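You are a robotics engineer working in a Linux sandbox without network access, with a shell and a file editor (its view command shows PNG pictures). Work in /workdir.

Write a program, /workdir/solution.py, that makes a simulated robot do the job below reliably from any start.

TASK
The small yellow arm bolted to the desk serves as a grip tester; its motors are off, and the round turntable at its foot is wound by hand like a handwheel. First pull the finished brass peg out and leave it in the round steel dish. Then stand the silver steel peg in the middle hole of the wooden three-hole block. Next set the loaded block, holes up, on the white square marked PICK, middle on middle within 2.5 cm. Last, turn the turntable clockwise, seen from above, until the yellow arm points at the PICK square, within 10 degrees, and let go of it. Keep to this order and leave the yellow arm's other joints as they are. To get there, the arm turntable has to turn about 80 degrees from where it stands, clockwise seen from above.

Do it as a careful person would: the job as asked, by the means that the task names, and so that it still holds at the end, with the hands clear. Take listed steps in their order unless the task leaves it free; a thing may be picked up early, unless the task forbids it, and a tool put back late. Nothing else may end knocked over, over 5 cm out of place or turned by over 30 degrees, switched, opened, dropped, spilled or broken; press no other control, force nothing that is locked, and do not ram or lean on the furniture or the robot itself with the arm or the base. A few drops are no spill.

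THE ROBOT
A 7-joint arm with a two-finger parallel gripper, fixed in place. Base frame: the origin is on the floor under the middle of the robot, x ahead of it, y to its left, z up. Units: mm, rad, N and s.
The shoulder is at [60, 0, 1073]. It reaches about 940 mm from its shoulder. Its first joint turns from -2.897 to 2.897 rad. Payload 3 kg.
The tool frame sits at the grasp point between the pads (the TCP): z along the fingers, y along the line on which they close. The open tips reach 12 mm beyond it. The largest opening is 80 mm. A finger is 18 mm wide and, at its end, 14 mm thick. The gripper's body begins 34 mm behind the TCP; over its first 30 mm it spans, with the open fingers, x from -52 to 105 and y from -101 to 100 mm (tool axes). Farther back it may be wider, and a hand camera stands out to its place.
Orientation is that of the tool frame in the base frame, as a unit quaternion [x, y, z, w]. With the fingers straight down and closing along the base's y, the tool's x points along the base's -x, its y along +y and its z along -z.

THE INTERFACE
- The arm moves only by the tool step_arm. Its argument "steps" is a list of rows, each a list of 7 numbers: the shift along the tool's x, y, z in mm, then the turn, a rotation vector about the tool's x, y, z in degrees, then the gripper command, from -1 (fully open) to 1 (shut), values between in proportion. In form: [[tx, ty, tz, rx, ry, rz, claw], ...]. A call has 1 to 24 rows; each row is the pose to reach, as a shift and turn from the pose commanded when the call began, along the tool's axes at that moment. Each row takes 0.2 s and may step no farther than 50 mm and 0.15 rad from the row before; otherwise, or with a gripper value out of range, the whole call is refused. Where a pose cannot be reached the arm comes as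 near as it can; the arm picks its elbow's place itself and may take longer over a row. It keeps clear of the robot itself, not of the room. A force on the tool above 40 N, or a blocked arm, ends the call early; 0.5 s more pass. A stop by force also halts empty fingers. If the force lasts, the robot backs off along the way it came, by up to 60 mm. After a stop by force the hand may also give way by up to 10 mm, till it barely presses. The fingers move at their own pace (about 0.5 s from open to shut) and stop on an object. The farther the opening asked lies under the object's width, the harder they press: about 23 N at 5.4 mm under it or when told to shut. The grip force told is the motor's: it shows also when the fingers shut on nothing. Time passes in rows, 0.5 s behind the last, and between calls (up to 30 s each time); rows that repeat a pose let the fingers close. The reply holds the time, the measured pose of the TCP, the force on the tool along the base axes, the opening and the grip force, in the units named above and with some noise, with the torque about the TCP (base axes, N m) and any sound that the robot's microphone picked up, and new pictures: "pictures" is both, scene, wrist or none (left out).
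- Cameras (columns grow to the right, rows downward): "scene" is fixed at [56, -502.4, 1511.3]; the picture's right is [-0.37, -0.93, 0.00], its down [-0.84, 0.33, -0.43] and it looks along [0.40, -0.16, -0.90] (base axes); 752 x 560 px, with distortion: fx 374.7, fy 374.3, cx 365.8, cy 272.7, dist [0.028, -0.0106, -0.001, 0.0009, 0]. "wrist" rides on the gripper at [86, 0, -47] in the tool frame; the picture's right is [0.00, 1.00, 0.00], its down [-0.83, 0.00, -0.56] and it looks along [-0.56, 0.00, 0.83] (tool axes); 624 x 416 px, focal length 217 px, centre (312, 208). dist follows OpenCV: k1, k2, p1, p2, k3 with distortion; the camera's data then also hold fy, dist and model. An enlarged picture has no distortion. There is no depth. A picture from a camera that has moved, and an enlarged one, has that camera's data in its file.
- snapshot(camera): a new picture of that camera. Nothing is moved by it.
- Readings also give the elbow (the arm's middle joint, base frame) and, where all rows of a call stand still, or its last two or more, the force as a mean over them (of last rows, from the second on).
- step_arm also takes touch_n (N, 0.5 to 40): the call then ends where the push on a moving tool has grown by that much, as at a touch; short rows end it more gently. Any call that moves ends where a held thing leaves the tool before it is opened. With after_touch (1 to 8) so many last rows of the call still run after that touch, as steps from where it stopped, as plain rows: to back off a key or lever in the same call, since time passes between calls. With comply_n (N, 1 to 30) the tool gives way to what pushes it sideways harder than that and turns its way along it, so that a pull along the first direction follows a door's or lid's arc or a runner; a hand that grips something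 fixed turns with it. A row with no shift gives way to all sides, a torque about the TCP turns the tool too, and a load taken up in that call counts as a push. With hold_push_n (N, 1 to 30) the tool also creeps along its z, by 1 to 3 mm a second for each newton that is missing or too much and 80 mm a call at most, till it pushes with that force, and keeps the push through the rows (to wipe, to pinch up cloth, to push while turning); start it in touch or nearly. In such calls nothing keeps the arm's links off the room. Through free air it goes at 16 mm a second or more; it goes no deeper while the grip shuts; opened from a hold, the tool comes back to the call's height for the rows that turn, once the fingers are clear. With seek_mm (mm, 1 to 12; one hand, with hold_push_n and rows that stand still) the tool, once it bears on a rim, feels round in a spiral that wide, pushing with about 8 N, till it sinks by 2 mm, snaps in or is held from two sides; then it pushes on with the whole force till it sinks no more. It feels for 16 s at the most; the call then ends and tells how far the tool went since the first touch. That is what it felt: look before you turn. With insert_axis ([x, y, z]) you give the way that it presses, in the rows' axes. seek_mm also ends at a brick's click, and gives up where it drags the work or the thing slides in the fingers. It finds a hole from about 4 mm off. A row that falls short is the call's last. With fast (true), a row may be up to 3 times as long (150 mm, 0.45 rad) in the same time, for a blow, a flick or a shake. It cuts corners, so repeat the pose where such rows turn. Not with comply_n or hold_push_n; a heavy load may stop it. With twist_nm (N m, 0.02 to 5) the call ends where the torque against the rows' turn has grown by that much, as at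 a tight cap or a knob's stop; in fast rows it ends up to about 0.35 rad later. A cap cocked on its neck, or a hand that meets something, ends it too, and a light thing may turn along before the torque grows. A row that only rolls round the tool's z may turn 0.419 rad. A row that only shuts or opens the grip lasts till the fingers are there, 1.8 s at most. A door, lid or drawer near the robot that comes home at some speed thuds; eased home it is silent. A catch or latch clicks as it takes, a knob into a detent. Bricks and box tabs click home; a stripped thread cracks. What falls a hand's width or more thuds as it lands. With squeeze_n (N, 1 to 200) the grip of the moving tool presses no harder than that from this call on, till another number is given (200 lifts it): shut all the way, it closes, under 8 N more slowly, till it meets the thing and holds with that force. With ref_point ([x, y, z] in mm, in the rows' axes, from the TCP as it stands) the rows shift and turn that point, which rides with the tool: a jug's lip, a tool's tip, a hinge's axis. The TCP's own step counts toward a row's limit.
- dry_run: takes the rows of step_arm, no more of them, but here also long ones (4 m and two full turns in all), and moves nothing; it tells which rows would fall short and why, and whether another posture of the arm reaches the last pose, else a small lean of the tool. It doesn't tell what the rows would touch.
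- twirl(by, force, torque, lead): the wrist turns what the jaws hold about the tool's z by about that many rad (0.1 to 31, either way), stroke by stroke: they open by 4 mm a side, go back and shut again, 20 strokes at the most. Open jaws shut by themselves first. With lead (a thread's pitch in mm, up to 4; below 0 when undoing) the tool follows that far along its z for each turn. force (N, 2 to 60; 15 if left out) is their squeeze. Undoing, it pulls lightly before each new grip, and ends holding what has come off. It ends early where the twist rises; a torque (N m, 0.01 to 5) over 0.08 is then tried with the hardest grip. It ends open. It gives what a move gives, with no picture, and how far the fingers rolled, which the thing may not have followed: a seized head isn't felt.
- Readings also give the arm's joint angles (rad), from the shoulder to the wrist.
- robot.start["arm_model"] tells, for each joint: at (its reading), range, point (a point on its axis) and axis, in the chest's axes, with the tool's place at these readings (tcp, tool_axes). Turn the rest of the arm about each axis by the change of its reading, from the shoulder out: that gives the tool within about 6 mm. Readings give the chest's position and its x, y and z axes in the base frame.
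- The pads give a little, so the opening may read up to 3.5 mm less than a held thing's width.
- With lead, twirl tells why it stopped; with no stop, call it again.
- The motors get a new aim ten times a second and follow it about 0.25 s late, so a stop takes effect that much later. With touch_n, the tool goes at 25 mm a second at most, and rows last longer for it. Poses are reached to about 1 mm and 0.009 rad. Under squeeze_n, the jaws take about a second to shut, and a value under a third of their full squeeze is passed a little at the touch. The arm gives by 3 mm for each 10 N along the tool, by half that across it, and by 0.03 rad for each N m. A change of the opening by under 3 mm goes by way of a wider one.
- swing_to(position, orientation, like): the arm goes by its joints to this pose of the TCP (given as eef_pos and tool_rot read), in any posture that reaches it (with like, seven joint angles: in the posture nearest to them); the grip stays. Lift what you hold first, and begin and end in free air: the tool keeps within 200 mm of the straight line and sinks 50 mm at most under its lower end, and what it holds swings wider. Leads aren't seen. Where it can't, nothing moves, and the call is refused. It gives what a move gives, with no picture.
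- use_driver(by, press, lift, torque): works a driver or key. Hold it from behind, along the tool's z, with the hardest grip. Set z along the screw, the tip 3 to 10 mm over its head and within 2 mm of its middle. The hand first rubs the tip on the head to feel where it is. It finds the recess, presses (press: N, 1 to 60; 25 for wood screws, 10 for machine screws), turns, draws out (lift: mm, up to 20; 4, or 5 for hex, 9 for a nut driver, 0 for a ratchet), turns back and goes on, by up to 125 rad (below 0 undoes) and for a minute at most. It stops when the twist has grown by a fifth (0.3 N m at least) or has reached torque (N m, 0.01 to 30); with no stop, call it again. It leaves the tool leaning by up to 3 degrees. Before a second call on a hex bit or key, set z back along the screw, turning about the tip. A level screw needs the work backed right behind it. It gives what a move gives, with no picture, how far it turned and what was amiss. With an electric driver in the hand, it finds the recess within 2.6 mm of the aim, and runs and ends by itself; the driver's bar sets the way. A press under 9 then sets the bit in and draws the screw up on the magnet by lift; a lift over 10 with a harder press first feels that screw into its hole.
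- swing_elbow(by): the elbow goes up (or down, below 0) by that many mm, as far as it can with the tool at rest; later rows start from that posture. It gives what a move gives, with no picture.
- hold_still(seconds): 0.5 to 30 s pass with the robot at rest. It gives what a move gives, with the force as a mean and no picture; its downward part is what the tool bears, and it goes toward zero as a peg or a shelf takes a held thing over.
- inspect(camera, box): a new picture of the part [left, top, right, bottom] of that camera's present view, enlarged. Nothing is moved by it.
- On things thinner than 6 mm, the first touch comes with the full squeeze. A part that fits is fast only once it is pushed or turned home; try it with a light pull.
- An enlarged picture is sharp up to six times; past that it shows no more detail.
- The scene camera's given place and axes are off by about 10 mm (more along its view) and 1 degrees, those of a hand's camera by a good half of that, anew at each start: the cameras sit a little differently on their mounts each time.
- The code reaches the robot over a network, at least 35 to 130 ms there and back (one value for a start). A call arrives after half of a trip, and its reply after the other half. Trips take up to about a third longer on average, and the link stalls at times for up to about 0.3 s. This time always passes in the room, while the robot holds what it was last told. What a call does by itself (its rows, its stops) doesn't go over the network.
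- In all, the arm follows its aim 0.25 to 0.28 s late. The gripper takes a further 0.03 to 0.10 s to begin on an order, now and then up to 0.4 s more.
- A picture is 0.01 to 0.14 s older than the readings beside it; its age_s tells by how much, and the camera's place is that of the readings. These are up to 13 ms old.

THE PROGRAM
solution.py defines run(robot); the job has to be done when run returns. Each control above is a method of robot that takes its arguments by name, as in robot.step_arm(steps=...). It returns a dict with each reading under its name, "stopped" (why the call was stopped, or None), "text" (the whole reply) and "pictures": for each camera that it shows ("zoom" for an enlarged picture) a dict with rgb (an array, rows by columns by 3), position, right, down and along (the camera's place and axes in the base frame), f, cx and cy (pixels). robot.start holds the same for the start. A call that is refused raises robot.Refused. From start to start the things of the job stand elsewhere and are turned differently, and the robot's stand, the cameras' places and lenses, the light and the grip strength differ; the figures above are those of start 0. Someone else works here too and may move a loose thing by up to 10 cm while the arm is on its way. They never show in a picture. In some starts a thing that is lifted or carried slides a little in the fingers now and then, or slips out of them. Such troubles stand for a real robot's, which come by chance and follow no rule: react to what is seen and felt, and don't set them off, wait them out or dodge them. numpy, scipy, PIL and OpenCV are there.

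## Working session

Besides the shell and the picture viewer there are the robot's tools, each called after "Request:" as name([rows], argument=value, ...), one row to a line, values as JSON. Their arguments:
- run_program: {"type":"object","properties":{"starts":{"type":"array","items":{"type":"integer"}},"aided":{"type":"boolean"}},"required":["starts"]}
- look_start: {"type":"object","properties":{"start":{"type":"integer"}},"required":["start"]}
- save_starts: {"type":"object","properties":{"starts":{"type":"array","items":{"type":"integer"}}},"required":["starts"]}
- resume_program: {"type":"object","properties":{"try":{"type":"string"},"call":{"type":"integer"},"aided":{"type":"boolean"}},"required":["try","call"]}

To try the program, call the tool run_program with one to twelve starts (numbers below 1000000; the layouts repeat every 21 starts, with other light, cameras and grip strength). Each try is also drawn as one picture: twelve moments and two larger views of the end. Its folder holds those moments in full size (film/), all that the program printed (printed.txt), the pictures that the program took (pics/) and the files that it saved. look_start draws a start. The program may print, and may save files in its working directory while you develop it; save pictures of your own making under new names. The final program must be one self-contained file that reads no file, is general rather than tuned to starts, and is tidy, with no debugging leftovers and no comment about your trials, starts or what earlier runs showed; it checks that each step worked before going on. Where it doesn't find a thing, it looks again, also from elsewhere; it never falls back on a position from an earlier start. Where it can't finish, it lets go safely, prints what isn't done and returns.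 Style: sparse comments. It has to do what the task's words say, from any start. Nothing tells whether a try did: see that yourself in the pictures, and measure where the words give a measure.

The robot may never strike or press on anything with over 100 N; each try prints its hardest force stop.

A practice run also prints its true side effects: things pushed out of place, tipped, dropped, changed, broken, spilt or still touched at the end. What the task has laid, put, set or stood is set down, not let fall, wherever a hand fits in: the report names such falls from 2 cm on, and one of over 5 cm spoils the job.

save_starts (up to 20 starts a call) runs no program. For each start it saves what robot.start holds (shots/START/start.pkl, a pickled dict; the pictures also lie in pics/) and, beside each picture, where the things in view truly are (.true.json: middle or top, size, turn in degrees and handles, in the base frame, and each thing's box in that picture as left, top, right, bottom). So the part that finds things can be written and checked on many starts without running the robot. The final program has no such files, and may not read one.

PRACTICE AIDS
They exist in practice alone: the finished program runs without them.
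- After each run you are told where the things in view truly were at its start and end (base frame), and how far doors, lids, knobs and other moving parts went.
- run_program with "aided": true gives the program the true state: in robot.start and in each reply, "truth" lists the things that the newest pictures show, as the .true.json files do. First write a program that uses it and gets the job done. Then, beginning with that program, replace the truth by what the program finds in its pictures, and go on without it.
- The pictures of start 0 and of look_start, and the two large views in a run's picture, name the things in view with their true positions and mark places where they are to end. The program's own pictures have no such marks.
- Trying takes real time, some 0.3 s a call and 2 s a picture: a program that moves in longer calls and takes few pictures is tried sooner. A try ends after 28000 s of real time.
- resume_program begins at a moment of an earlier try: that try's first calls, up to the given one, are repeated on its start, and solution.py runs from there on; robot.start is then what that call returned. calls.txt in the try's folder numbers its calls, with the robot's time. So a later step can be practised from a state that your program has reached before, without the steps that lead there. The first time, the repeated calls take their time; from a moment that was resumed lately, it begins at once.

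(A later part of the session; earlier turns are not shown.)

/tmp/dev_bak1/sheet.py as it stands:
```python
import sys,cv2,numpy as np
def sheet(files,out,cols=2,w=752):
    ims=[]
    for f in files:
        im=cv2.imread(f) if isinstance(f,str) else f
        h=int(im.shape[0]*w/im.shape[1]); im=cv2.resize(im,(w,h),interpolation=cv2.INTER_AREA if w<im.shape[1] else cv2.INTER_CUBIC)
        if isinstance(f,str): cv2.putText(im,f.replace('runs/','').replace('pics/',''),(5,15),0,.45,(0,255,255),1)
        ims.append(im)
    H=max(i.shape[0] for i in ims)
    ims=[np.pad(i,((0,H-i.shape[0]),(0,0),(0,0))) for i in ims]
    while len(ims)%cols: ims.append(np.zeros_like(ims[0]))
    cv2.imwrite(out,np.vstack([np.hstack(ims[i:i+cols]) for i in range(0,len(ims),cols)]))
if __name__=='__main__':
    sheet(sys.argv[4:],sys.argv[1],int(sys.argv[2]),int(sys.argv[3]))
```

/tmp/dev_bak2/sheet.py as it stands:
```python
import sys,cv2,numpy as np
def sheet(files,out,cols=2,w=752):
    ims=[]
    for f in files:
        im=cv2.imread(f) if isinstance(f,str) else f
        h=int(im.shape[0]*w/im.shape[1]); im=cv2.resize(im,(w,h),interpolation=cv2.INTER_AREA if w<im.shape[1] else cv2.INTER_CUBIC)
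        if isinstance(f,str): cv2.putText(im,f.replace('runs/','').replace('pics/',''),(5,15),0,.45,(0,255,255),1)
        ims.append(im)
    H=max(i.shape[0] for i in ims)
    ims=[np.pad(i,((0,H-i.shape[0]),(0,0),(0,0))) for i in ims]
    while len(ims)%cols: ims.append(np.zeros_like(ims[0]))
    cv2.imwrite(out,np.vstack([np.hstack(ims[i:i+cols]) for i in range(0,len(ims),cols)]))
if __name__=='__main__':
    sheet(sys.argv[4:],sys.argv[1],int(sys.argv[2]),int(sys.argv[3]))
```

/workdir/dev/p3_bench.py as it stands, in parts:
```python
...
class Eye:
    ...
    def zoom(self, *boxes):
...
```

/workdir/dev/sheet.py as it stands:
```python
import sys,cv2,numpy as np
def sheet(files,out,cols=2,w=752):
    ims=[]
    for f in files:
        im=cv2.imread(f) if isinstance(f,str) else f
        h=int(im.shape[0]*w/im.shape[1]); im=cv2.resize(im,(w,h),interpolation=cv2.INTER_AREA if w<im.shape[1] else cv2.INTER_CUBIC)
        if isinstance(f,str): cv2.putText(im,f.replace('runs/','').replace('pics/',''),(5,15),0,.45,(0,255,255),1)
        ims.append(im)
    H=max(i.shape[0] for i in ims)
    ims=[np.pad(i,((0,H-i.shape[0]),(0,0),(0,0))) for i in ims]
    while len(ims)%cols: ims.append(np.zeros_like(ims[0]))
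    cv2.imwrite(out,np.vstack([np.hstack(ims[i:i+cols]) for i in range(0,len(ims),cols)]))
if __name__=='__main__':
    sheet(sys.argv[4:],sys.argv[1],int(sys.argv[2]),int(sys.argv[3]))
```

View /tmp/a.png

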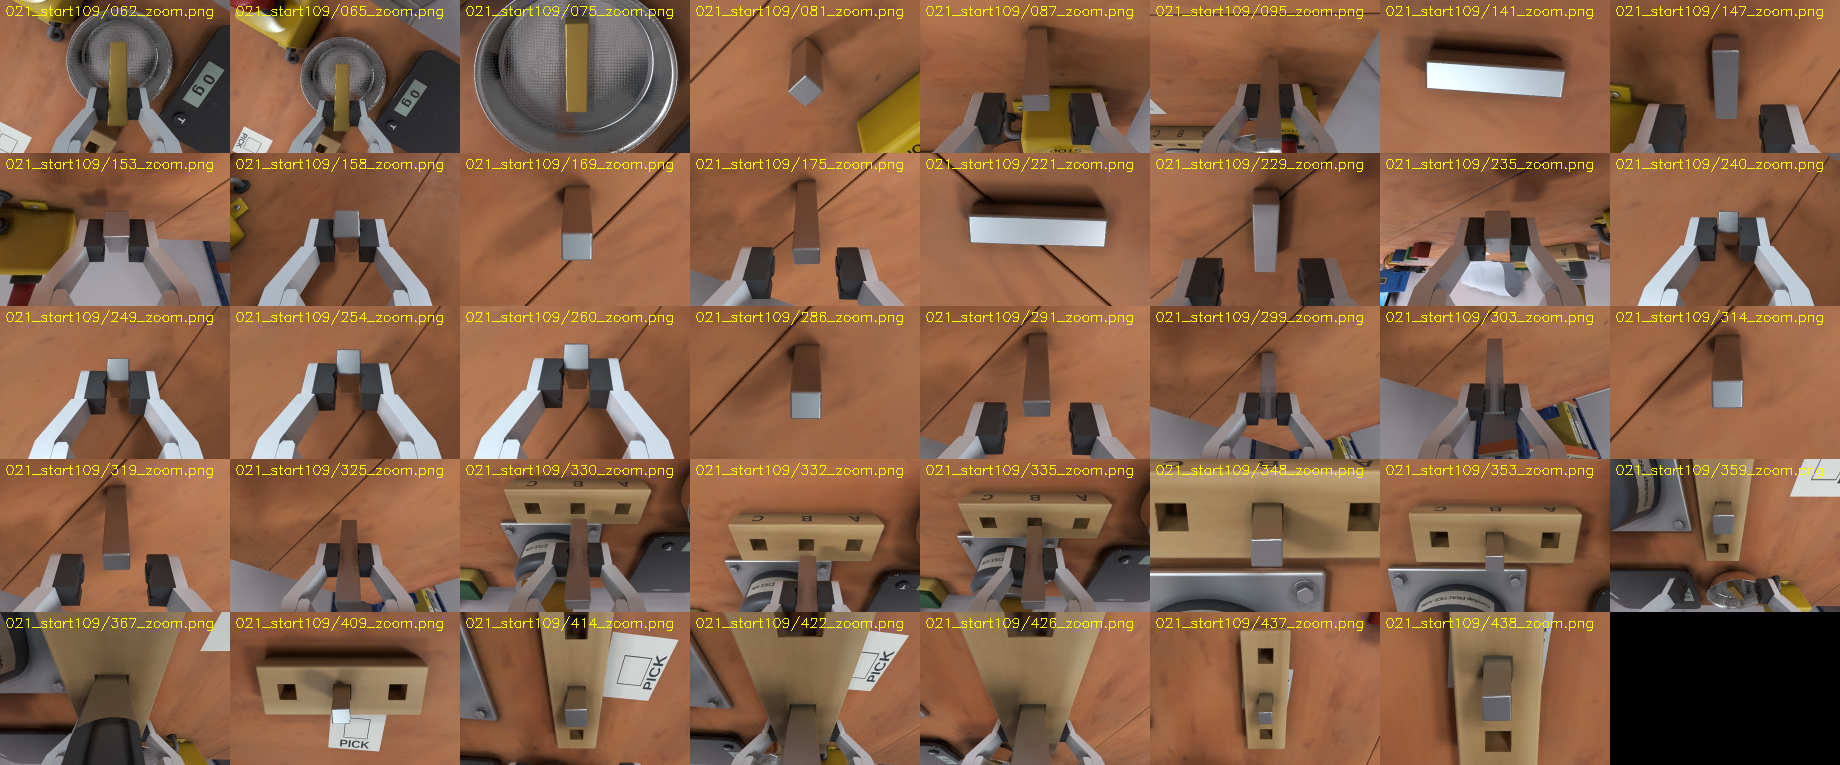

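Request:
run_program(starts=[116,117,118,119,120,121,122,123,124,125])

```text
start 116: the program ran to its end; ended at 387 s after 298 calls; force stops 0; side effects: none; picture: runs/022_start116/film.png
truly, at the start (base frame, mm): brass peg middle [498.0, 71.0, 796.0], turned -90.0 degrees; steel parts dish middle [746.0, 248.0, 777.0], turned -29.0 degrees; steel peg middle [540.0, 310.0, 790.0], turned -90.0 degrees; peg hole b top [498.0, 21.0, 766.0], turned -90.0 degrees; peg block middle [498.0, 21.0, 773.0], turned -90.0 degrees; pick sticker top [670.0, 80.0, 760.0], turned -90.0 degrees; arm turntable middle [900.0, 80.0, 852.0], turned to 80.0 degrees (shut 0.0, open 90.0); test cube middle [563.0, -92.0, 772.0], turned -85.0 degrees; test cube middle [555.0, -164.0, 772.0], turned -71.0 degrees; test cube middle [555.0, -20.0, 772.0], turned -99.0 degrees; test cube middle [563.0, -236.0, 772.0], turned -57.0 degrees; cross screwdriver middle [575.0, -380.0, 775.0], turned -86.0 degrees; left gripper jaw middle [836.0, -128.0, 924.0], slid to 0.0 (shut 0.0, open 21.0); arm wrist link middle [862.0, -133.0, 963.0], turned to 90.0 degrees (shut 0.0, open 90.0); forearm link middle [872.0, -79.0, 998.0], turned to 55.0 degrees (shut 0.0, open 120.0)
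truly, at the end (base frame, mm): brass peg middle [755.0, 248.0, 778.0], turned -90.0 degrees; steel parts dish middle [746.0, 248.0, 777.0], turned -29.0 degrees; steel peg middle [671.0, 80.0, 796.0], turned 90.0 degrees; peg hole b top [671.0, 81.0, 766.0], turned -90.0 degrees; peg block middle [671.0, 81.0, 773.0], turned -90.0 degrees; pick sticker top [670.0, 80.0, 760.0], turned -90.0 degrees; arm turntable middle [900.0, 80.0, 852.0], turned to 3.0 degrees (shut 0.0, open 90.0); forearm link middle [738.0, 71.0, 997.0], turned to 55.3 degrees (shut 0.0, open 120.0); arm wrist link middle [684.0, 69.0, 962.0], turned to 90.0 degrees (shut 0.0, open 90.0); upper arm link middle [849.0, 77.0, 948.0], turned to 35.2 degrees (shut 0.0, open 85.0); right gripper jaw middle [686.0, 42.0, 922.0], slid to 0.0 (shut 0.0, open 21.0); left gripper jaw middle [683.0, 96.0, 922.0], slid to 0.0 (shut 0.0, open 21.0); test cube middle [555.0, -20.0, 772.0], turned -99.0 degrees; test cube middle [563.0, -92.0, 772.0], turned -85.0 degrees; sponge middle [1020.0, -140.0, 776.0]; test cube middle [555.0, -164.0, 772.0], turned -71.0 degrees
truly, parts that move: arm turntable turns from 0 (shut) to 90 (open) degrees: 80 at the start, 3 to 80 on the way, 3 at the end; left gripper jaw slides from 0 (shut) to 21 (open) mm: 0 at the start, 0 to 0 on the way, 0 at the end; arm wrist link turns from 0 (shut) to 90 (open) degrees: 90 at the start, 90 to 90 on the way, 90 at the end; forearm link turns from 0 (shut) to 120 (open) degrees: 55 at the start, 55 to 55.3 on the way, 55.3 at the end; right gripper jaw slides from 0 (shut) to 21 (open) mm: 0 at the start, 0 to 0 on the way, 0 at the end; upper arm link turns from 0 (shut) to 85 (open) degrees: 35 at the start, 35 to 35.2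 on the way, 35.2 at the end; emergency stop knob slides from 0 (shut) to 7 (open) mm: 0 at the start, 0 to 0 on the way, 0 at the end; bench scale tare button slides from 0 (shut) to 2 (open) mm: -0 at the start, -0 to -0 on the way, -0 at the end
Looking again: the steel peg has left the fingers.
Looking again: a move was stopped: stopped in row 7: the held thing left the tool; the commanded pose is now the measured one.
Done.

start 117: the program ran to its end; ended at 218 s after 173 calls; force stops 0; side effects: none; picture: runs/022_start117/film.png
truly, at the start (base frame, mm): brass peg middle [601.0, 309.0, 796.0], turned -90.0 degrees; steel parts dish middle [791.0, 374.0, 777.0], turned 163.0 degrees; steel peg middle [590.0, 360.0, 790.0], turned -90.0 degrees; peg hole b top [601.0, 259.0, 766.0], turned -90.0 degrees; peg block middle [601.0, 259.0, 773.0], turned -90.0 degrees; pick sticker top [720.0, 130.0, 760.0], turned -90.0 degrees; arm turntable middle [950.0, 130.0, 852.0], turned to 80.0 degrees (shut 0.0, open 90.0); emergency stop knob middle [690.0, 380.0, 836.0], slid to 0.0 (shut 0.0, open 7.0)
truly, at the end (base frame, mm): brass peg middle [797.0, 373.0, 778.0], turned -3.0 degrees; steel parts dish middle [791.0, 374.0, 777.0], turned 163.0 degrees; steel peg middle [719.0, 131.0, 796.0], turned -89.0 degrees; peg hole b top [720.0, 132.0, 766.0], turned -90.0 degrees; peg block middle [720.0, 132.0, 773.0], turned -90.0 degrees; pick sticker top [720.0, 130.0, 760.0], turned -90.0 degrees; arm turntable middle [950.0, 130.0, 852.0], turned to 2.6 degrees (shut 0.0, open 90.0); forearm link middle [788.0, 123.0, 997.0], turned to 55.3 degrees (shut 0.0, open 120.0); arm wrist link middle [734.0, 120.0, 962.0], turned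 to 90.0 degrees (shut 0.0, open 90.0); right gripper jaw middle [736.0, 93.0, 922.0], slid to 0.0 (shut 0.0, open 21.0); upper arm link middle [899.0, 128.0, 948.0], turned to 35.2 degrees (shut 0.0, open 85.0); left gripper jaw middle [733.0, 147.0, 922.0], slid to 0.0 (shut 0.0, open 21.0); test cube middle [605.0, 30.0, 772.0], turned -99.0 degrees; test cube middle [613.0, -42.0, 772.0], turned -85.0 degrees; test cube middle [605.0, -114.0, 772.0], turned -71.0 degrees; test cube middle [613.0, -186.0, 772.0], turned -57.0 degrees
truly, parts that move: arm turntable turns from 0 (shut) to 90 (open) degrees: 80 at the start, 2.6 to 80 on the way, 2.6 at the end; emergency stop knob slides from 0 (shut) to 7 (open) mm: 0 at the start, 0 to 0 on the way, 0 at the end; forearm link turns from 0 (shut) to 120 (open) degrees: 55 at the start, 55 to 55.3 on the way, 55.3 at the end; upper arm link turns from 0 (shut) to 85 (open) degrees: 35 at the start, 35 to 35.2 on the way, 35.2 at the end; left gripper jaw slides from 0 (shut) to 21 (open) mm: 0 at the start, 0 to 0 on the way, 0 at the end; arm wrist link turns from 0 (shut) to 90 (open) degrees: 90 at the start, 90 to 90 on the way, 90 at the end; right gripper jaw slides from 0 (shut) to 21 (open) mm: 0 at the start, 0 to 0 on the way, 0 at the end; bench scale tare button slides from 0 (shut) to 2 (open) mm: -0 at the start, -0 to -0 on the way, -0 at the end
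Done.

start 118: the program ran to its end; ended at 396 s after 318 calls; force stops 1, the hardest at 40 N; side effects: none; picture: runs/022_start118/film.png
truly, at the start (base frame, mm): brass peg middle [85.0, -408.0, 796.0], turned -180.0 degrees; steel parts dish middle [333.0, -745.0, 777.0], turned -70.0 degrees; steel peg middle [310.0, -540.0, 790.0], turned -180.0 degrees; peg hole b top [35.0, -408.0, 766.0], turned -180.0 degrees; peg block middle [35.0, -408.0, 773.0], turned -180.0 degrees; pick sticker top [80.0, -670.0, 760.0], turned -180.0 degrees; arm turntable middle [80.0, -900.0, 852.0], turned to 80.0 degrees (shut 0.0, open 90.0); test cube middle [-164.0, -555.0, 772.0], turned -161.0 degrees; test cube middle [-92.0, -563.0, 772.0], turned -175.0 degrees; test cube middle [-236.0, -563.0, 772.0], turned -147.0 degrees; test cube middle [-20.0, -555.0, 772.0], turned 171.0 degrees; cross screwdriver middle [-380.0, -575.0, 775.0], turned -176.0 degrees; left gripper jaw middle [-128.0, -836.0, 924.0], slid to 0.0 (shut 0.0, open 21.0); arm wrist link middle [-133.0, -862.0, 963.0], turned to 90.0 degrees (shut 0.0, open 90.0); forearm link middle [-79.0, -872.0, 998.0], turned to 55.0 degrees (shut 0.0, open 120.0)
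truly, at the end (base frame, mm): brass peg middle [332.0, -752.0, 778.0], turned 180.0 degrees; steel parts dish middle [333.0, -745.0, 777.0], turned -70.0 degrees; steel peg middle [79.0, -670.0, 796.0], turned -89.0 degrees; peg hole b top [80.0, -670.0, 766.0], turned -179.0 degrees; peg block middle [80.0, -670.0, 773.0], turned -179.0 degrees; pick sticker top [80.0, -670.0, 760.0], turned -180.0 degrees; arm turntable middle [80.0, -900.0, 852.0], turned to 1.8 degrees (shut 0.0, open 90.0); arm wrist link middle [73.0, -684.0, 962.0], turned to 90.0 degrees (shut 0.0, open 90.0); forearm link middle [75.0, -738.0, 997.0], turned to 55.3 degrees (shut 0.0, open 120.0); right gripper jaw middle [46.0, -685.0, 922.0], slid to 0.0 (shut 0.0, open 21.0); left gripper jaw middle [100.0, -683.0, 922.0], slid to 0.0 (shut 0.0, open 21.0); upper arm link middle [78.0, -849.0, 948.0], turned to 35.2 degrees (shut 0.0, open 85.0); test cube middle [-92.0, -563.0, 772.0], turned -175.0 degrees; test cube middle [-20.0, -555.0, 772.0], turned 171.0 degrees; test cube middle [-164.0, -555.0, 772.0], turned -161.0 degrees
truly, parts that move: arm turntable turns from 0 (shut) to 90 (open) degrees: 80 at the start, 1.8 to 80 on the way, 1.8 at the end; left gripper jaw slides from 0 (shut) to 21 (open) mm: 0 at the start, 0 to 0 on the way, 0 at the end; arm wrist link turns from 0 (shut) to 90 (open) degrees: 90 at the start, 90 to 90 on the way, 90 at the end; forearm link turns from 0 (shut) to 120 (open) degrees: 55 at the start, 55 to 55.3 on the way, 55.3 at the end; emergency stop knob slides from 0 (shut) to 7 (open) mm: 0 at the start, 0 to 0 on the way, 0 at the end; upper arm link turns from 0 (shut) to 85 (open) degrees: 35 at the start, 35 to 35.2 on the way,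 35.2 at the end; bench scale tare button slides from 0 (shut) to 2 (open) mm: -0 at the start, -0 to -0 on the way, -0 at the end; right gripper jaw slides from 0 (shut) to 21 (open) mm: 0 at the start, 0 to 0 on the way, 0 at the end
Looking again: the steel peg does not find the hole.
Done.

start 119: the program ran to its end; ended at 211 s after 174 calls; force stops 0; side effects: none; picture: runs/022_start119/film.png
truly, at the start (base frame, mm): brass peg middle [621.0, 192.0, 796.0], turned -90.0 degrees; steel parts dish middle [809.0, 274.0, 777.0], turned 177.0 degrees; steel peg middle [590.0, 310.0, 790.0], turned -90.0 degrees; peg hole b top [621.0, 142.0, 766.0], turned -90.0 degrees; peg block middle [621.0, 142.0, 773.0], turned -90.0 degrees; pick sticker top [720.0, 80.0, 760.0], turned -90.0 degrees; arm turntable middle [950.0, 80.0, 852.0], turned to 80.0 degrees (shut 0.0, open 90.0); test cube middle [605.0, -164.0, 772.0], turned -71.0 degrees; test cube middle [613.0, -236.0, 772.0], turned -57.0 degrees; test cube middle [613.0, -92.0, 772.0], turned -85.0 degrees; cross screwdriver middle [625.0, -380.0, 775.0], turned -86.0 degrees; test cube middle [605.0, -20.0, 772.0], turned -99.0 degrees
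truly, at the end (base frame, mm): brass peg middle [812.0, 274.0, 778.0], turned -75.0 degrees; steel parts dish middle [809.0, 274.0, 777.0], turned 177.0 degrees; steel peg middle [720.0, 80.0, 796.0], turned -90.0 degrees; peg hole b top [720.0, 80.0, 766.0], turned -90.0 degrees; peg block middle [720.0, 80.0, 773.0], turned -90.0 degrees; pick sticker top [720.0, 80.0, 760.0], turned -90.0 degrees; arm turntable middle [950.0, 80.0, 852.0], turned to 2.3 degrees (shut 0.0, open 90.0); forearm link middle [788.0, 73.0, 997.0], turned to 55.3 degrees (shut 0.0, open 120.0); arm wrist link middle [734.0, 71.0, 962.0], turned to 90.0 degrees (shut 0.0, open 90.0); right gripper jaw middle [735.0, 44.0, 922.0], slid to 0.0 (shut 0.0, open 21.0); upper arm link middle [899.0, 78.0, 948.0], turned to 35.2 degrees (shut 0.0, open 85.0); left gripper jaw middle [733.0, 98.0, 922.0], slid to 0.0 (shut 0.0, open 21.0); test cube middle [613.0, -92.0, 772.0], turned -85.0 degrees; test cube middle [605.0, -20.0, 772.0], turned -99.0 degrees; test cube middle [605.0, -164.0, 772.0], turned -71.0 degrees; test cube middle [613.0, -236.0, 772.0], turned -57.0 degrees
truly, parts that move: arm turntable turns from 0 (shut) to 90 (open) degrees: 80 at the start, 2.3 to 80 on the way, 2.3 at the end; forearm link turns from 0 (shut) to 120 (open) degrees: 55 at the start, 55 to 55.3 on the way, 55.3 at the end; upper arm link turns from 0 (shut) to 85 (open) degrees: 35 at the start, 35 to 35.2 on the way, 35.2 at the end; left gripper jaw slides from 0 (shut) to 21 (open) mm: 0 at the start, 0 to 0 on the way, 0 at the end; emergency stop knob slides from 0 (shut) to 7 (open) mm: 0 at the start, 0 to 0 on the way, 0 at the end; arm wrist link turns from 0 (shut) to 90 (open) degrees: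 90 at the start, 90 to 90 on the way, 90 at the end; right gripper jaw slides from 0 (shut) to 21 (open) mm: 0 at the start, 0 to 0 on the way, 0 at the end; bench scale tare button slides from 0 (shut) to 2 (open) mm: -0 at the start, -0 to -0 on the way, -0 at the end
Done.

start 120: the program ran to its end; ended at 228 s after 172 calls; force stops 0; side effects: none; picture: runs/022_start120/film.png
truly, at the start (base frame, mm): brass peg middle [401.0, 247.0, 796.0], turned -90.0 degrees; steel parts dish middle [808.0, 325.0, 777.0], turned -90.0 degrees; steel peg middle [590.0, 310.0, 790.0], turned -90.0 degrees; peg hole b top [401.0, 197.0, 766.0], turned -90.0 degrees; peg block middle [401.0, 197.0, 773.0], turned -90.0 degrees; pick sticker top [720.0, 80.0, 760.0], turned -90.0 degrees; arm turntable middle [950.0, 80.0, 852.0], turned to 80.0 degrees (shut 0.0, open 90.0)
truly, at the end (base frame, mm): brass peg middle [813.0, 324.0, 778.0], turned -90.0 degrees; steel parts dish middle [808.0, 325.0, 777.0], turned -90.0 degrees; steel peg middle [720.0, 80.0, 796.0], turned -90.0 degrees; peg hole b top [720.0, 80.0, 766.0], turned -90.0 degrees; peg block middle [720.0, 80.0, 773.0], turned -90.0 degrees; pick sticker top [720.0, 80.0, 760.0], turned -90.0 degrees; arm turntable middle [950.0, 80.0, 852.0], turned to 2.5 degrees (shut 0.0, open 90.0); forearm link middle [788.0, 73.0, 997.0], turned to 55.3 degrees (shut 0.0, open 120.0); arm wrist link middle [734.0, 70.0, 962.0], turned to 90.0 degrees (shut 0.0, open 90.0); right gripper jaw middle [736.0, 44.0, 922.0], slid to 0.0 (shut 0.0, open 21.0); upper arm link middle [899.0, 78.0, 948.0], turned to 35.2 degrees (shut 0.0, open 85.0); left gripper jaw middle [733.0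, 97.0, 922.0], slid to 0.0 (shut 0.0, open 21.0); test cube middle [613.0, -92.0, 772.0], turned -85.0 degrees; test cube middle [605.0, -20.0, 772.0], turned -99.0 degrees; test cube middle [605.0, -164.0, 772.0], turned -71.0 degrees; test cube middle [613.0, -236.0, 772.0], turned -57.0 degrees
truly, parts that move: arm turntable turns from 0 (shut) to 90 (open) degrees: 80 at the start, 2.5 to 80 on the way, 2.5 at the end; forearm link turns from 0 (shut) to 120 (open) degrees: 55 at the start, 55 to 55.3 on the way, 55.3 at the end; emergency stop knob slides from 0 (shut) to 7 (open) mm: 0 at the start, 0 to 0 on the way, 0 at the end; upper arm link turns from 0 (shut) to 85 (open) degrees: 35 at the start, 35 to 35.2 on the way, 35.2 at the end; left gripper jaw slides from 0 (shut) to 21 (open) mm: 0 at the start, 0 to 0 on the way, 0 at the end; arm wrist link turns from 0 (shut) to 90 (open) degrees: 90 at the start, 90 to 90 on the way, 90 at the end; bench scale tare button slides from 0 (shut) to 2 (open) mm: -0 at the start, -0 to -0 on the way, -0 at the end; right gripper jaw slides from 0 (shut) to 21 (open) mm: 0 at the start, 0 to 0 on the way, 0 at the end
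Done.

start 121: the program ran to its end; ended at 226 s after 177 calls; force stops 0; side effects: none; picture: runs/022_start121/film.png
truly, at the start (base frame, mm): brass peg middle [317.0, -380.0, 796.0], turned -135.0 degrees; steel parts dish middle [714.0, -407.0, 777.0], turned -29.0 degrees; steel peg middle [601.0, -233.0, 790.0], turned -135.0 degrees; peg hole b top [281.0, -416.0, 766.0], turned -135.0 degrees; peg block middle [281.0, -416.0, 773.0], turned -135.0 degrees; pick sticker top [530.0, -488.0, 760.0], turned -135.0 degrees; arm turntable middle [693.0, -651.0, 852.0], turned to 80.0 degrees (shut 0.0, open 90.0); test cube middle [378.0, -477.0, 772.0], turned -144.0 degrees; test cube middle [333.0, -534.0, 772.0], turned -130.0 degrees; test cube middle [276.0, -579.0, 772.0], turned -116.0 degrees; test cube middle [231.0, -636.0, 772.0], turned -102.0 degrees; emergency stop knob middle [686.0, -290.0, 836.0], slid to 0.0 (shut 0.0, open 7.0)
truly, at the end (base frame, mm): brass peg middle [717.0, -406.0, 778.0], turned 7.0 degrees; steel parts dish middle [714.0, -407.0, 777.0], turned -29.0 degrees; steel peg middle [530.0, -489.0, 796.0], turned -136.0 degrees; peg hole b top [529.0, -488.0, 766.0], turned -135.0 degrees; peg block middle [529.0, -488.0, 773.0], turned -135.0 degrees; pick sticker top [530.0, -488.0, 760.0], turned -135.0 degrees; arm turntable middle [693.0, -651.0, 852.0], turned to 2.5 degrees (shut 0.0, open 90.0); forearm link middle [574.0, -541.0, 997.0], turned to 55.3 degrees (shut 0.0, open 120.0); arm wrist link middle [534.0, -504.0, 962.0], turned to 90.0 degrees (shut 0.0, open 90.0); right gripper jaw middle [516.0, -524.0, 922.0], slid to 0.0 (shut 0.0, open 21.0); left gripper jaw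 middle [552.0, -485.0, 922.0], slid to 0.0 (shut 0.0, open 21.0); upper arm link middle [655.0, -616.0, 948.0], turned to 35.2 degrees (shut 0.0, open 85.0); test cube middle [333.0, -534.0, 772.0], turned -130.0 degrees; test cube middle [378.0, -477.0, 772.0], turned -144.0 degrees; test cube middle [276.0, -579.0, 772.0], turned -116.0 degrees; test cube middle [231.0, -636.0, 772.0], turned -102.0 degrees
truly, parts that move: arm turntable turns from 0 (shut) to 90 (open) degrees: 80 at the start, 2.5 to 80 on the way, 2.5 at the end; emergency stop knob slides from 0 (shut) to 7 (open) mm: 0 at the start, 0 to 0 on the way, 0 at the end; forearm link turns from 0 (shut) to 120 (open) degrees: 55 at the start, 55 to 55.3 on the way, 55.3 at the end; upper arm link turns from 0 (shut) to 85 (open) degrees: 35 at the start, 35 to 35.2 on the way, 35.2 at the end; left gripper jaw slides from 0 (shut) to 21 (open) mm: 0 at the start, 0 to 0 on the way, 0 at the end; arm wrist link turns from 0 (shut) to 90 (open) degrees: 90 at the start, 90 to 90 on the way, 90 at the end; bench scale tare button slides from 0 (shut) to 2 (open) mm: -0 at the start, -0 to -0 on the way, -0 at the end; right gripper jaw slides from 0 (shut) to 21 (open) mm: 0 at the start, 0 to 0 on the way, 0 at the end
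Done.

start 122: the program ran to its end; ended at 199 s after 171 calls; force stops 0; side effects: none; picture: runs/022_start122/film.png
truly, at the start (base frame, mm): brass peg middle [404.0, 382.0, 796.0], turned -90.0 degrees; steel parts dish middle [789.0, 309.0, 777.0], turned 135.0 degrees; steel peg middle [590.0, 360.0, 790.0], turned -90.0 degrees; peg hole b top [404.0, 332.0, 766.0], turned -90.0 degrees; peg block middle [404.0, 332.0, 773.0], turned -90.0 degrees; pick sticker top [720.0, 130.0, 760.0], turned -90.0 degrees; arm turntable middle [950.0, 130.0, 852.0], turned to 80.0 degrees (shut 0.0, open 90.0); test cube middle [605.0, 30.0, 772.0], turned -99.0 degrees; test cube middle [613.0, -42.0, 772.0], turned -85.0 degrees; test cube middle [605.0, -114.0, 772.0], turned -71.0 degrees; test cube middle [613.0, -186.0, 772.0], turned -57.0 degrees; emergency stop knob middle [690.0, 380.0, 836.0], slid to 0.0 (shut 0.0, open 7.0)
truly, at the end (base frame, mm): brass peg middle [786.0, 319.0, 778.0], turned -165.0 degrees; steel parts dish middle [789.0, 309.0, 777.0], turned 135.0 degrees; steel peg middle [720.0, 131.0, 796.0], turned -91.0 degrees; peg hole b top [719.0, 130.0, 766.0], turned -91.0 degrees; peg block middle [719.0, 130.0, 773.0], turned -91.0 degrees; pick sticker top [720.0, 130.0, 760.0], turned -90.0 degrees; arm turntable middle [950.0, 130.0, 852.0], turned to 1.8 degrees (shut 0.0, open 90.0); forearm link middle [788.0, 125.0, 997.0], turned to 55.3 degrees (shut 0.0, open 120.0); arm wrist link middle [734.0, 123.0, 962.0], turned to 90.0 degrees (shut 0.0, open 90.0); right gripper jaw middle [735.0, 96.0, 922.0], slid to 0.0 (shut 0.0, open 21.0); upper arm link middle [899.0, 128.0, 948.0], turned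 to 35.2 degrees (shut 0.0, open 85.0); left gripper jaw middle [733.0, 150.0, 922.0], slid to 0.0 (shut 0.0, open 21.0); test cube middle [605.0, 30.0, 772.0], turned -99.0 degrees; test cube middle [613.0, -42.0, 772.0], turned -85.0 degrees; test cube middle [605.0, -114.0, 772.0], turned -71.0 degrees; test cube middle [613.0, -186.0, 772.0], turned -57.0 degrees
truly, parts that move: arm turntable turns from 0 (shut) to 90 (open) degrees: 80 at the start, 1.8 to 80 on the way, 1.8 at the end; emergency stop knob slides from 0 (shut) to 7 (open) mm: 0 at the start, 0 to 0 on the way, 0 at the end; forearm link turns from 0 (shut) to 120 (open) degrees: 55 at the start, 55 to 55.3 on the way, 55.3 at the end; upper arm link turns from 0 (shut) to 85 (open) degrees: 35 at the start, 35 to 35.2 on the way, 35.2 at the end; left gripper jaw slides from 0 (shut) to 21 (open) mm: 0 at the start, 0 to 0 on the way, 0 at the end; arm wrist link turns from 0 (shut) to 90 (open) degrees: 90 at the start, 90 to 90 on the way, 90 at the end; bench scale tare button slides from 0 (shut) to 2 (open) mm: -0 at the start, -0 to -0 on the way, -0 at the end; right gripper jaw slides from 0 (shut) to 21 (open) mm: 0 at the start, 0 to 0 on the way, 0 at the end
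Done.

start 123: the program ran to its end; ended at 235 s after 168 calls; force stops 0; side effects: none; picture: runs/022_start123/film.png
truly, at the start (base frame, mm): brass peg middle [523.0, 176.0, 796.0], turned -90.0 degrees; steel parts dish middle [745.0, 261.0, 777.0], turned 84.0 degrees; steel peg middle [540.0, 310.0, 790.0], turned -90.0 degrees; peg hole b top [523.0, 126.0, 766.0], turned -90.0 degrees; peg block middle [523.0, 126.0, 773.0], turned -90.0 degrees; pick sticker top [670.0, 80.0, 760.0], turned -90.0 degrees; arm turntable middle [900.0, 80.0, 852.0], turned to 80.0 degrees (shut 0.0, open 90.0); emergency stop knob middle [640.0, 330.0, 836.0], slid to 0.0 (shut 0.0, open 7.0)
truly, at the end (base frame, mm): brass peg middle [751.0, 260.0, 778.0], turned -90.0 degrees; steel parts dish middle [745.0, 261.0, 777.0], turned 84.0 degrees; steel peg middle [670.0, 78.0, 796.0], turned -90.0 degrees; peg hole b top [670.0, 79.0, 766.0], turned -90.0 degrees; peg block middle [670.0, 79.0, 773.0], turned -90.0 degrees; pick sticker top [670.0, 80.0, 760.0], turned -90.0 degrees; arm turntable middle [900.0, 80.0, 852.0], turned to 1.7 degrees (shut 0.0, open 90.0); forearm link middle [738.0, 75.0, 997.0], turned to 55.3 degrees (shut 0.0, open 120.0); arm wrist link middle [684.0, 74.0, 962.0], turned to 90.0 degrees (shut 0.0, open 90.0); right gripper jaw middle [685.0, 47.0, 922.0], slid to 0.0 (shut 0.0, open 21.0); upper arm link middle [849.0, 78.0, 948.0], turned to 35.2 degrees (shut 0.0, open 85.0); left gripper jaw middle [684.0, 100.0, 922.0], slid to 0.0 (shut 0.0, open 21.0); test cube middle [563.0, -92.0, 772.0], turned -85.0 degrees; test cube middle [555.0, -20.0, 772.0], turned -99.0 degrees; test cube middle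 [555.0, -164.0, 772.0], turned -71.0 degrees; test cube middle [563.0, -236.0, 772.0], turned -57.0 degrees
truly, parts that move: arm turntable turns from 0 (shut) to 90 (open) degrees: 80 at the start, 1.7 to 80 on the way, 1.7 at the end; emergency stop knob slides from 0 (shut) to 7 (open) mm: 0 at the start, 0 to 0 on the way, 0 at the end; forearm link turns from 0 (shut) to 120 (open) degrees: 55 at the start, 55 to 55.3 on the way, 55.3 at the end; upper arm link turns from 0 (shut) to 85 (open) degrees: 35 at the start, 35 to 35.2 on the way, 35.2 at the end; left gripper jaw slides from 0 (shut) to 21 (open) mm: 0 at the start, 0 to 0 on the way, 0 at the end; arm wrist link turns from 0 (shut) to 90 (open) degrees: 90 at the start, 90 to 90 on the way, 90 at the end; bench scale tare button slides from 0 (shut) to 2 (open) mm: -0 at the start, -0 to -0 on the way, -0 at the end; right gripper jaw slides from 0 (shut) to 21 (open) mm: 0 at the start, 0 to 0 on the way, 0 at the end
Done.

start 124: the program ran to its end; ended at 221 s after 175 calls; force stops 0; side effects: none; picture: runs/022_start124/film.png
truly, at the start (base frame, mm): brass peg middle [369.0, 73.0, 796.0], turned -90.0 degrees; steel parts dish middle [745.0, 227.0, 777.0], turned 70.0 degrees; steel peg middle [540.0, 260.0, 790.0], turned -90.0 degrees; peg hole b top [369.0, 23.0, 766.0], turned -90.0 degrees; peg block middle [369.0, 23.0, 773.0], turned -90.0 degrees; pick sticker top [670.0, 30.0, 760.0], turned -90.0 degrees; arm turntable middle [900.0, 30.0, 852.0], turned to 80.0 degrees (shut 0.0, open 90.0); emergency stop knob middle [640.0, 280.0, 836.0], slid to 0.0 (shut 0.0, open 7.0)
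truly, at the end (base frame, mm): brass peg middle [751.0, 218.0, 778.0], turned -150.0 degrees; steel parts dish middle [745.0, 227.0, 777.0], turned 70.0 degrees; steel peg middle [670.0, 30.0, 796.0], turned -90.0 degrees; peg hole b top [670.0, 30.0, 766.0], turned -90.0 degrees; peg block middle [670.0, 30.0, 773.0], turned -90.0 degrees; pick sticker top [670.0, 30.0, 760.0], turned -90.0 degrees; arm turntable middle [900.0, 30.0, 852.0], turned to 2.6 degrees (shut 0.0, open 90.0); forearm link middle [738.0, 22.0, 997.0], turned to 55.3 degrees (shut 0.0, open 120.0); arm wrist link middle [684.0, 20.0, 962.0], turned to 90.0 degrees (shut 0.0, open 90.0); right gripper jaw middle [686.0, -7.0, 922.0], slid to 0.0 (shut 0.0, open 21.0); upper arm link middle [849.0, 27.0, 948.0], turned to 35.2 degrees (shut 0.0, open 85.0); left gripper jaw middle [683.0, 47.0, 922.0], slid to 0.0 (shut 0.0, open 21.0); test cube middle [563.0, -142.0, 772.0], turned -85.0 degrees; test cube middle [555.0, -70.0, 772.0], turned -99.0 degrees; test cube middle [555.0, -214.0, 772.0], turned -71.0 degrees; test cube middle [563.0, -286.0, 772.0], turned -57.0 degrees
truly, parts that move: arm turntable turns from 0 (shut) to 90 (open) degrees: 80 at the start, 2.6 to 80 on the way, 2.6 at the end; emergency stop knob slides from 0 (shut) to 7 (open) mm: 0 at the start, 0 to 0 on the way, 0 at the end; forearm link turns from 0 (shut) to 120 (open) degrees: 55 at the start, 55 to 55.3 on the way, 55.3 at the end; upper arm link turns from 0 (shut) to 85 (open) degrees: 35 at the start, 35 to 35.2 on the way, 35.2 at the end; left gripper jaw slides from 0 (shut) to 21 (open) mm: 0 at the start, 0 to 0 on the way, 0 at the end; arm wrist link turns from 0 (shut) to 90 (open) degrees: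 90 at the start, 90 to 90 on the way, 90 at the end; bench scale tare button slides from 0 (shut) to 2 (open) mm: -0 at the start, -0 to -0 on the way, -0 at the end; right gripper jaw slides from 0 (shut) to 21 (open) mm: 0 at the start, 0 to 0 on the way, 0 at the end
Done.

start 125: the program ran to its end; ended at 225 s after 179 calls; force stops 0; side effects: none; picture: runs/022_start125/film.png
truly, at the start (base frame, mm): brass peg middle [606.0, 305.0, 796.0], turned -90.0 degrees; steel parts dish middle [812.0, 318.0, 777.0], turned 89.0 degrees; steel peg middle [590.0, 360.0, 790.0], turned -90.0 degrees; peg hole b top [606.0, 255.0, 766.0], turned -90.0 degrees; peg block middle [606.0, 255.0, 773.0], turned -90.0 degrees; pick sticker top [720.0, 130.0, 760.0], turned -90.0 degrees; arm turntable middle [950.0, 130.0, 852.0], turned to 80.0 degrees (shut 0.0, open 90.0)
truly, at the end (base frame, mm): brass peg middle [814.0, 316.0, 778.0], turned -61.0 degrees; steel parts dish middle [812.0, 318.0, 777.0], turned 90.0 degrees; steel peg middle [719.0, 131.0, 796.0], turned -89.0 degrees; peg hole b top [719.0, 130.0, 766.0], turned -90.0 degrees; peg block middle [719.0, 130.0, 773.0], turned -90.0 degrees; pick sticker top [720.0, 130.0, 760.0], turned -90.0 degrees; arm turntable middle [950.0, 130.0, 852.0], turned to 2.4 degrees (shut 0.0, open 90.0); forearm link middle [788.0, 123.0, 997.0], turned to 55.3 degrees (shut 0.0, open 120.0); arm wrist link middle [734.0, 121.0, 962.0], turned to 90.0 degrees (shut 0.0, open 90.0); right gripper jaw middle [735.0, 94.0, 922.0], slid to 0.0 (shut 0.0, open 21.0); upper arm link middle [899.0, 128.0, 948.0], turned to 35.2 degrees (shut 0.0, open 85.0); left gripper jaw middle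 [733.0, 148.0, 922.0], slid to 0.0 (shut 0.0, open 21.0); test cube middle [605.0, 30.0, 772.0], turned -99.0 degrees; test cube middle [613.0, -42.0, 772.0], turned -85.0 degrees; test cube middle [605.0, -114.0, 772.0], turned -71.0 degrees; test cube middle [613.0, -186.0, 772.0], turned -57.0 degrees
truly, parts that move: arm turntable turns from 0 (shut) to 90 (open) degrees: 80 at the start, 2.4 to 80 on the way, 2.4 at the end; forearm link turns from 0 (shut) to 120 (open) degrees: 55 at the start, 55 to 55.3 on the way, 55.3 at the end; upper arm link turns from 0 (shut) to 85 (open) degrees: 35 at the start, 35 to 35.2 on the way, 35.2 at the end; left gripper jaw slides from 0 (shut) to 21 (open) mm: 0 at the start, 0 to 0 on the way, 0 at the end; emergency stop knob slides from 0 (shut) to 7 (open) mm: 0 at the start, 0 to 0 on the way, 0 at the end; arm wrist link turns from 0 (shut) to 90 (open) degrees: 90 at the start, 90 to 90 on the way, 90 at the end; bench scale tare button slides from 0 (shut) to 2 (open) mm: -0 at the start, -0 to -0 on the way, -0 at the end; right gripper jaw slides from 0 (shut) to 21 (open) mm: 0 at the start, 0 to 0 on the way, 0 at the end
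Done.
```

```bash
cd /workdir; grep -n -i -E "force|stop" runs/022_start118/calls.txt | head; sed -n '80,175p' runs/022_start118/calls.txt | awk '{printf "%s:%s:%s ",$1,$2,substr($4,1,4)}'; python3 - <<'EOF'
import sys,glob; sys.path.insert(0,'dev')
from sheet import sheet
fs=sorted(glob.glob('runs/022_start118/pics/*zoom.png'))[13:]
print(len(fs)); sheet(fs[:24],'/tmp/a.png',6,300)
EOF
```

```text
80:103.4:step 81:103.5:insp 82:109.0:dry_ 83:112.9:step 84:113.7:step 85:113.8:insp 86:115.0:snap 87:115.4:insp 88:116.6:step 89:117.4:step 90:117.5:insp 91:118.6:step 92:119.4:step 93:120.2:step 94:121.0:step 95:122.8:step 96:123.6:step 97:124.4:step 98:124.5:insp 99:126.4:step 100:127.2:step 101:129.1:step 102:129.9:step 103:130.7:step 104:130.8:insp 105:132.5:step 106:133.3:step 107:134.1:step 108:134.9:step 109:137.1:step 110:137.9:step 111:138.7:step 112:138.8:insp 113:140.5:step 114:141.3:step 115:142.1:step 116:143.7:step 117:144.5:step 118:145.3:step 119:145.4:insp 120:146.5:step 121:147.3:step 122:148.1:step 123:148.9:step 124:150.6:step 125:151.4:step 126:152.2:step 127:152.2:insp 128:154.0:step 129:154.8:step 130:155.6:step 131:156.4:step 132:157.7:step 133:158.8:step 134:159.9:dry_ 135:162.1:step 136:162.9:step 137:163.0:insp 138:168.4:snap 139:169.7:step 140:171.6:step 141:173.2:step 142:174.8:step 143:175.0:dry_ 144:178.8:step 145:179.6:step 146:179.7:snap 147:179.9:dry_ 148:183.1:step 149:183.9:step 150:184.0:snap 151:184.2:dry_ 152:188.8:step 153:190.4:step 154:191.2:step 155:191.3:snap 156:195.8:dry_ 157:200.5:step 158:201.5:step 159:202.3:step 160:202.4:snap 161:202.8:insp 162:203.4:dry_ 163:207.5:step 164:208.3:step 165:208.4:snap 166:208.8:insp 167:209.2:dry_ 168:213.3:step 169:214.1:step 170:214.2:snap 171:214.7:insp 172:225.1:step 173:225.4:dry_ 174:227.1:step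 175:229.7:step 33
```

View /tmp/a.png

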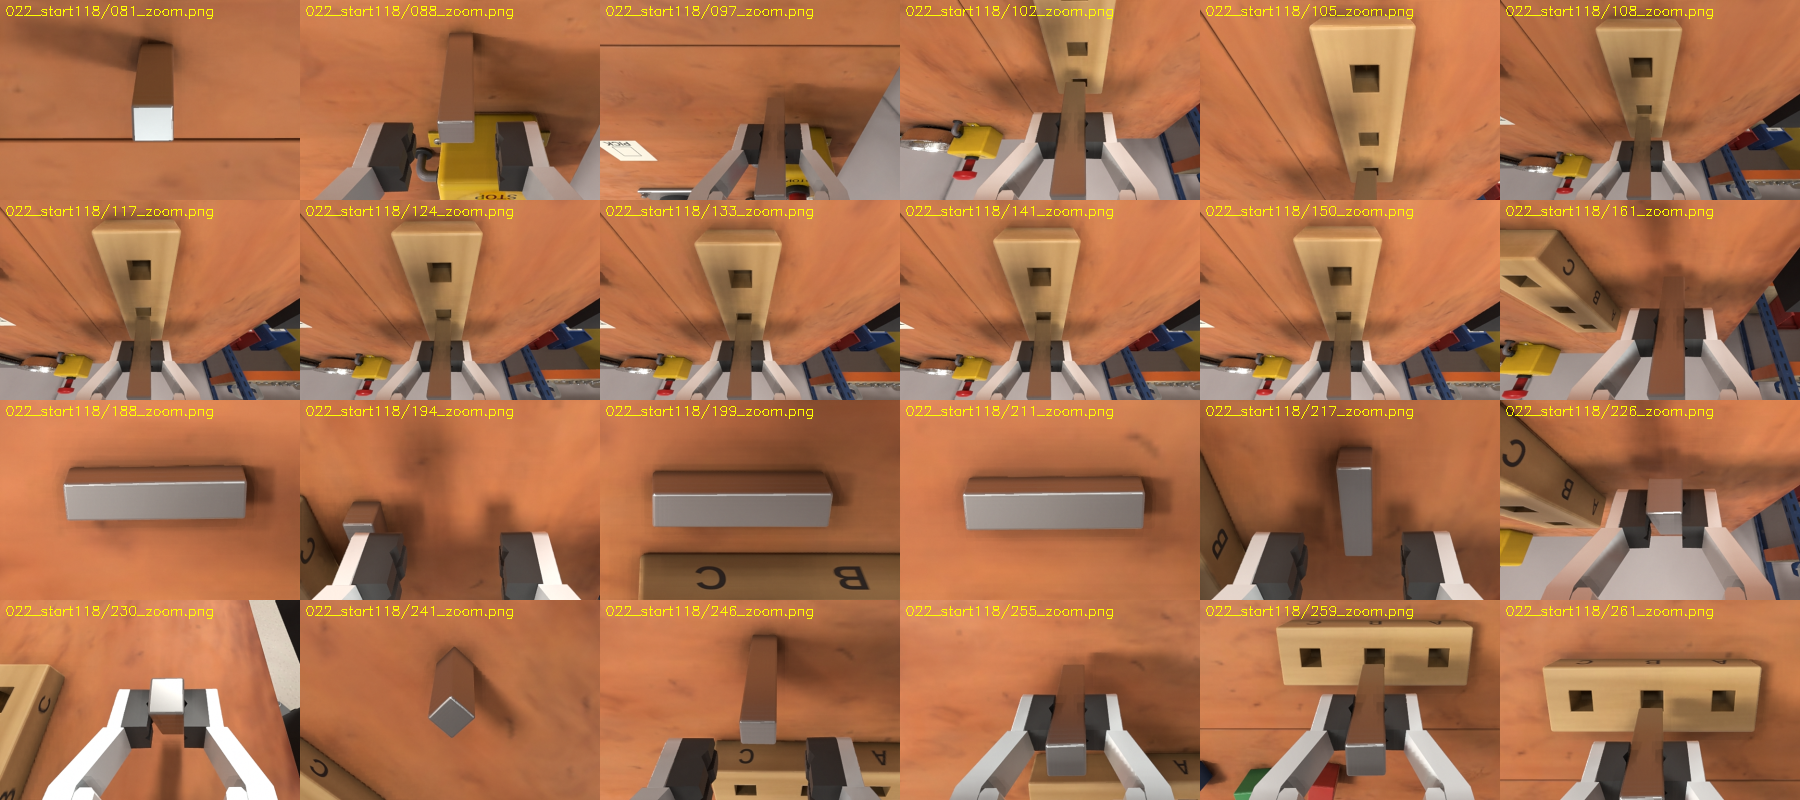

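```bash
cd /workdir && cmp solution.py /tmp/final_v1.py && echo same && wc -l solution.py && ls && ls -dt */ | head; ls -dt runs/* 2>/dev/null | head -30
```

```text
same
1618 solution.py
__pycache__
dev
pics
runs
shots
solution.py
start0
runs/
__pycache__/
dev/
shots/
pics/
start0/
runs/022_start118
runs/022_start116
runs/022_start123
runs/022_start121
runs/022_start125
runs/022_start120
runs/022_start124
runs/022_start122
runs/022_start117
runs/022_start119
runs/021_start109
runs/021_start105
runs/021_start107
runs/021_start113
runs/021_start110
runs/021_start111
runs/021_start112
runs/021_start115
runs/021_start114
runs/021_start108
runs/021_start106
runs/020_start87
runs/020_start88
runs/020_start84
runs/020_start86
runs/020_start85
runs/020_start89
runs/019_start65
runs/019_start66
runs/019_start63
```

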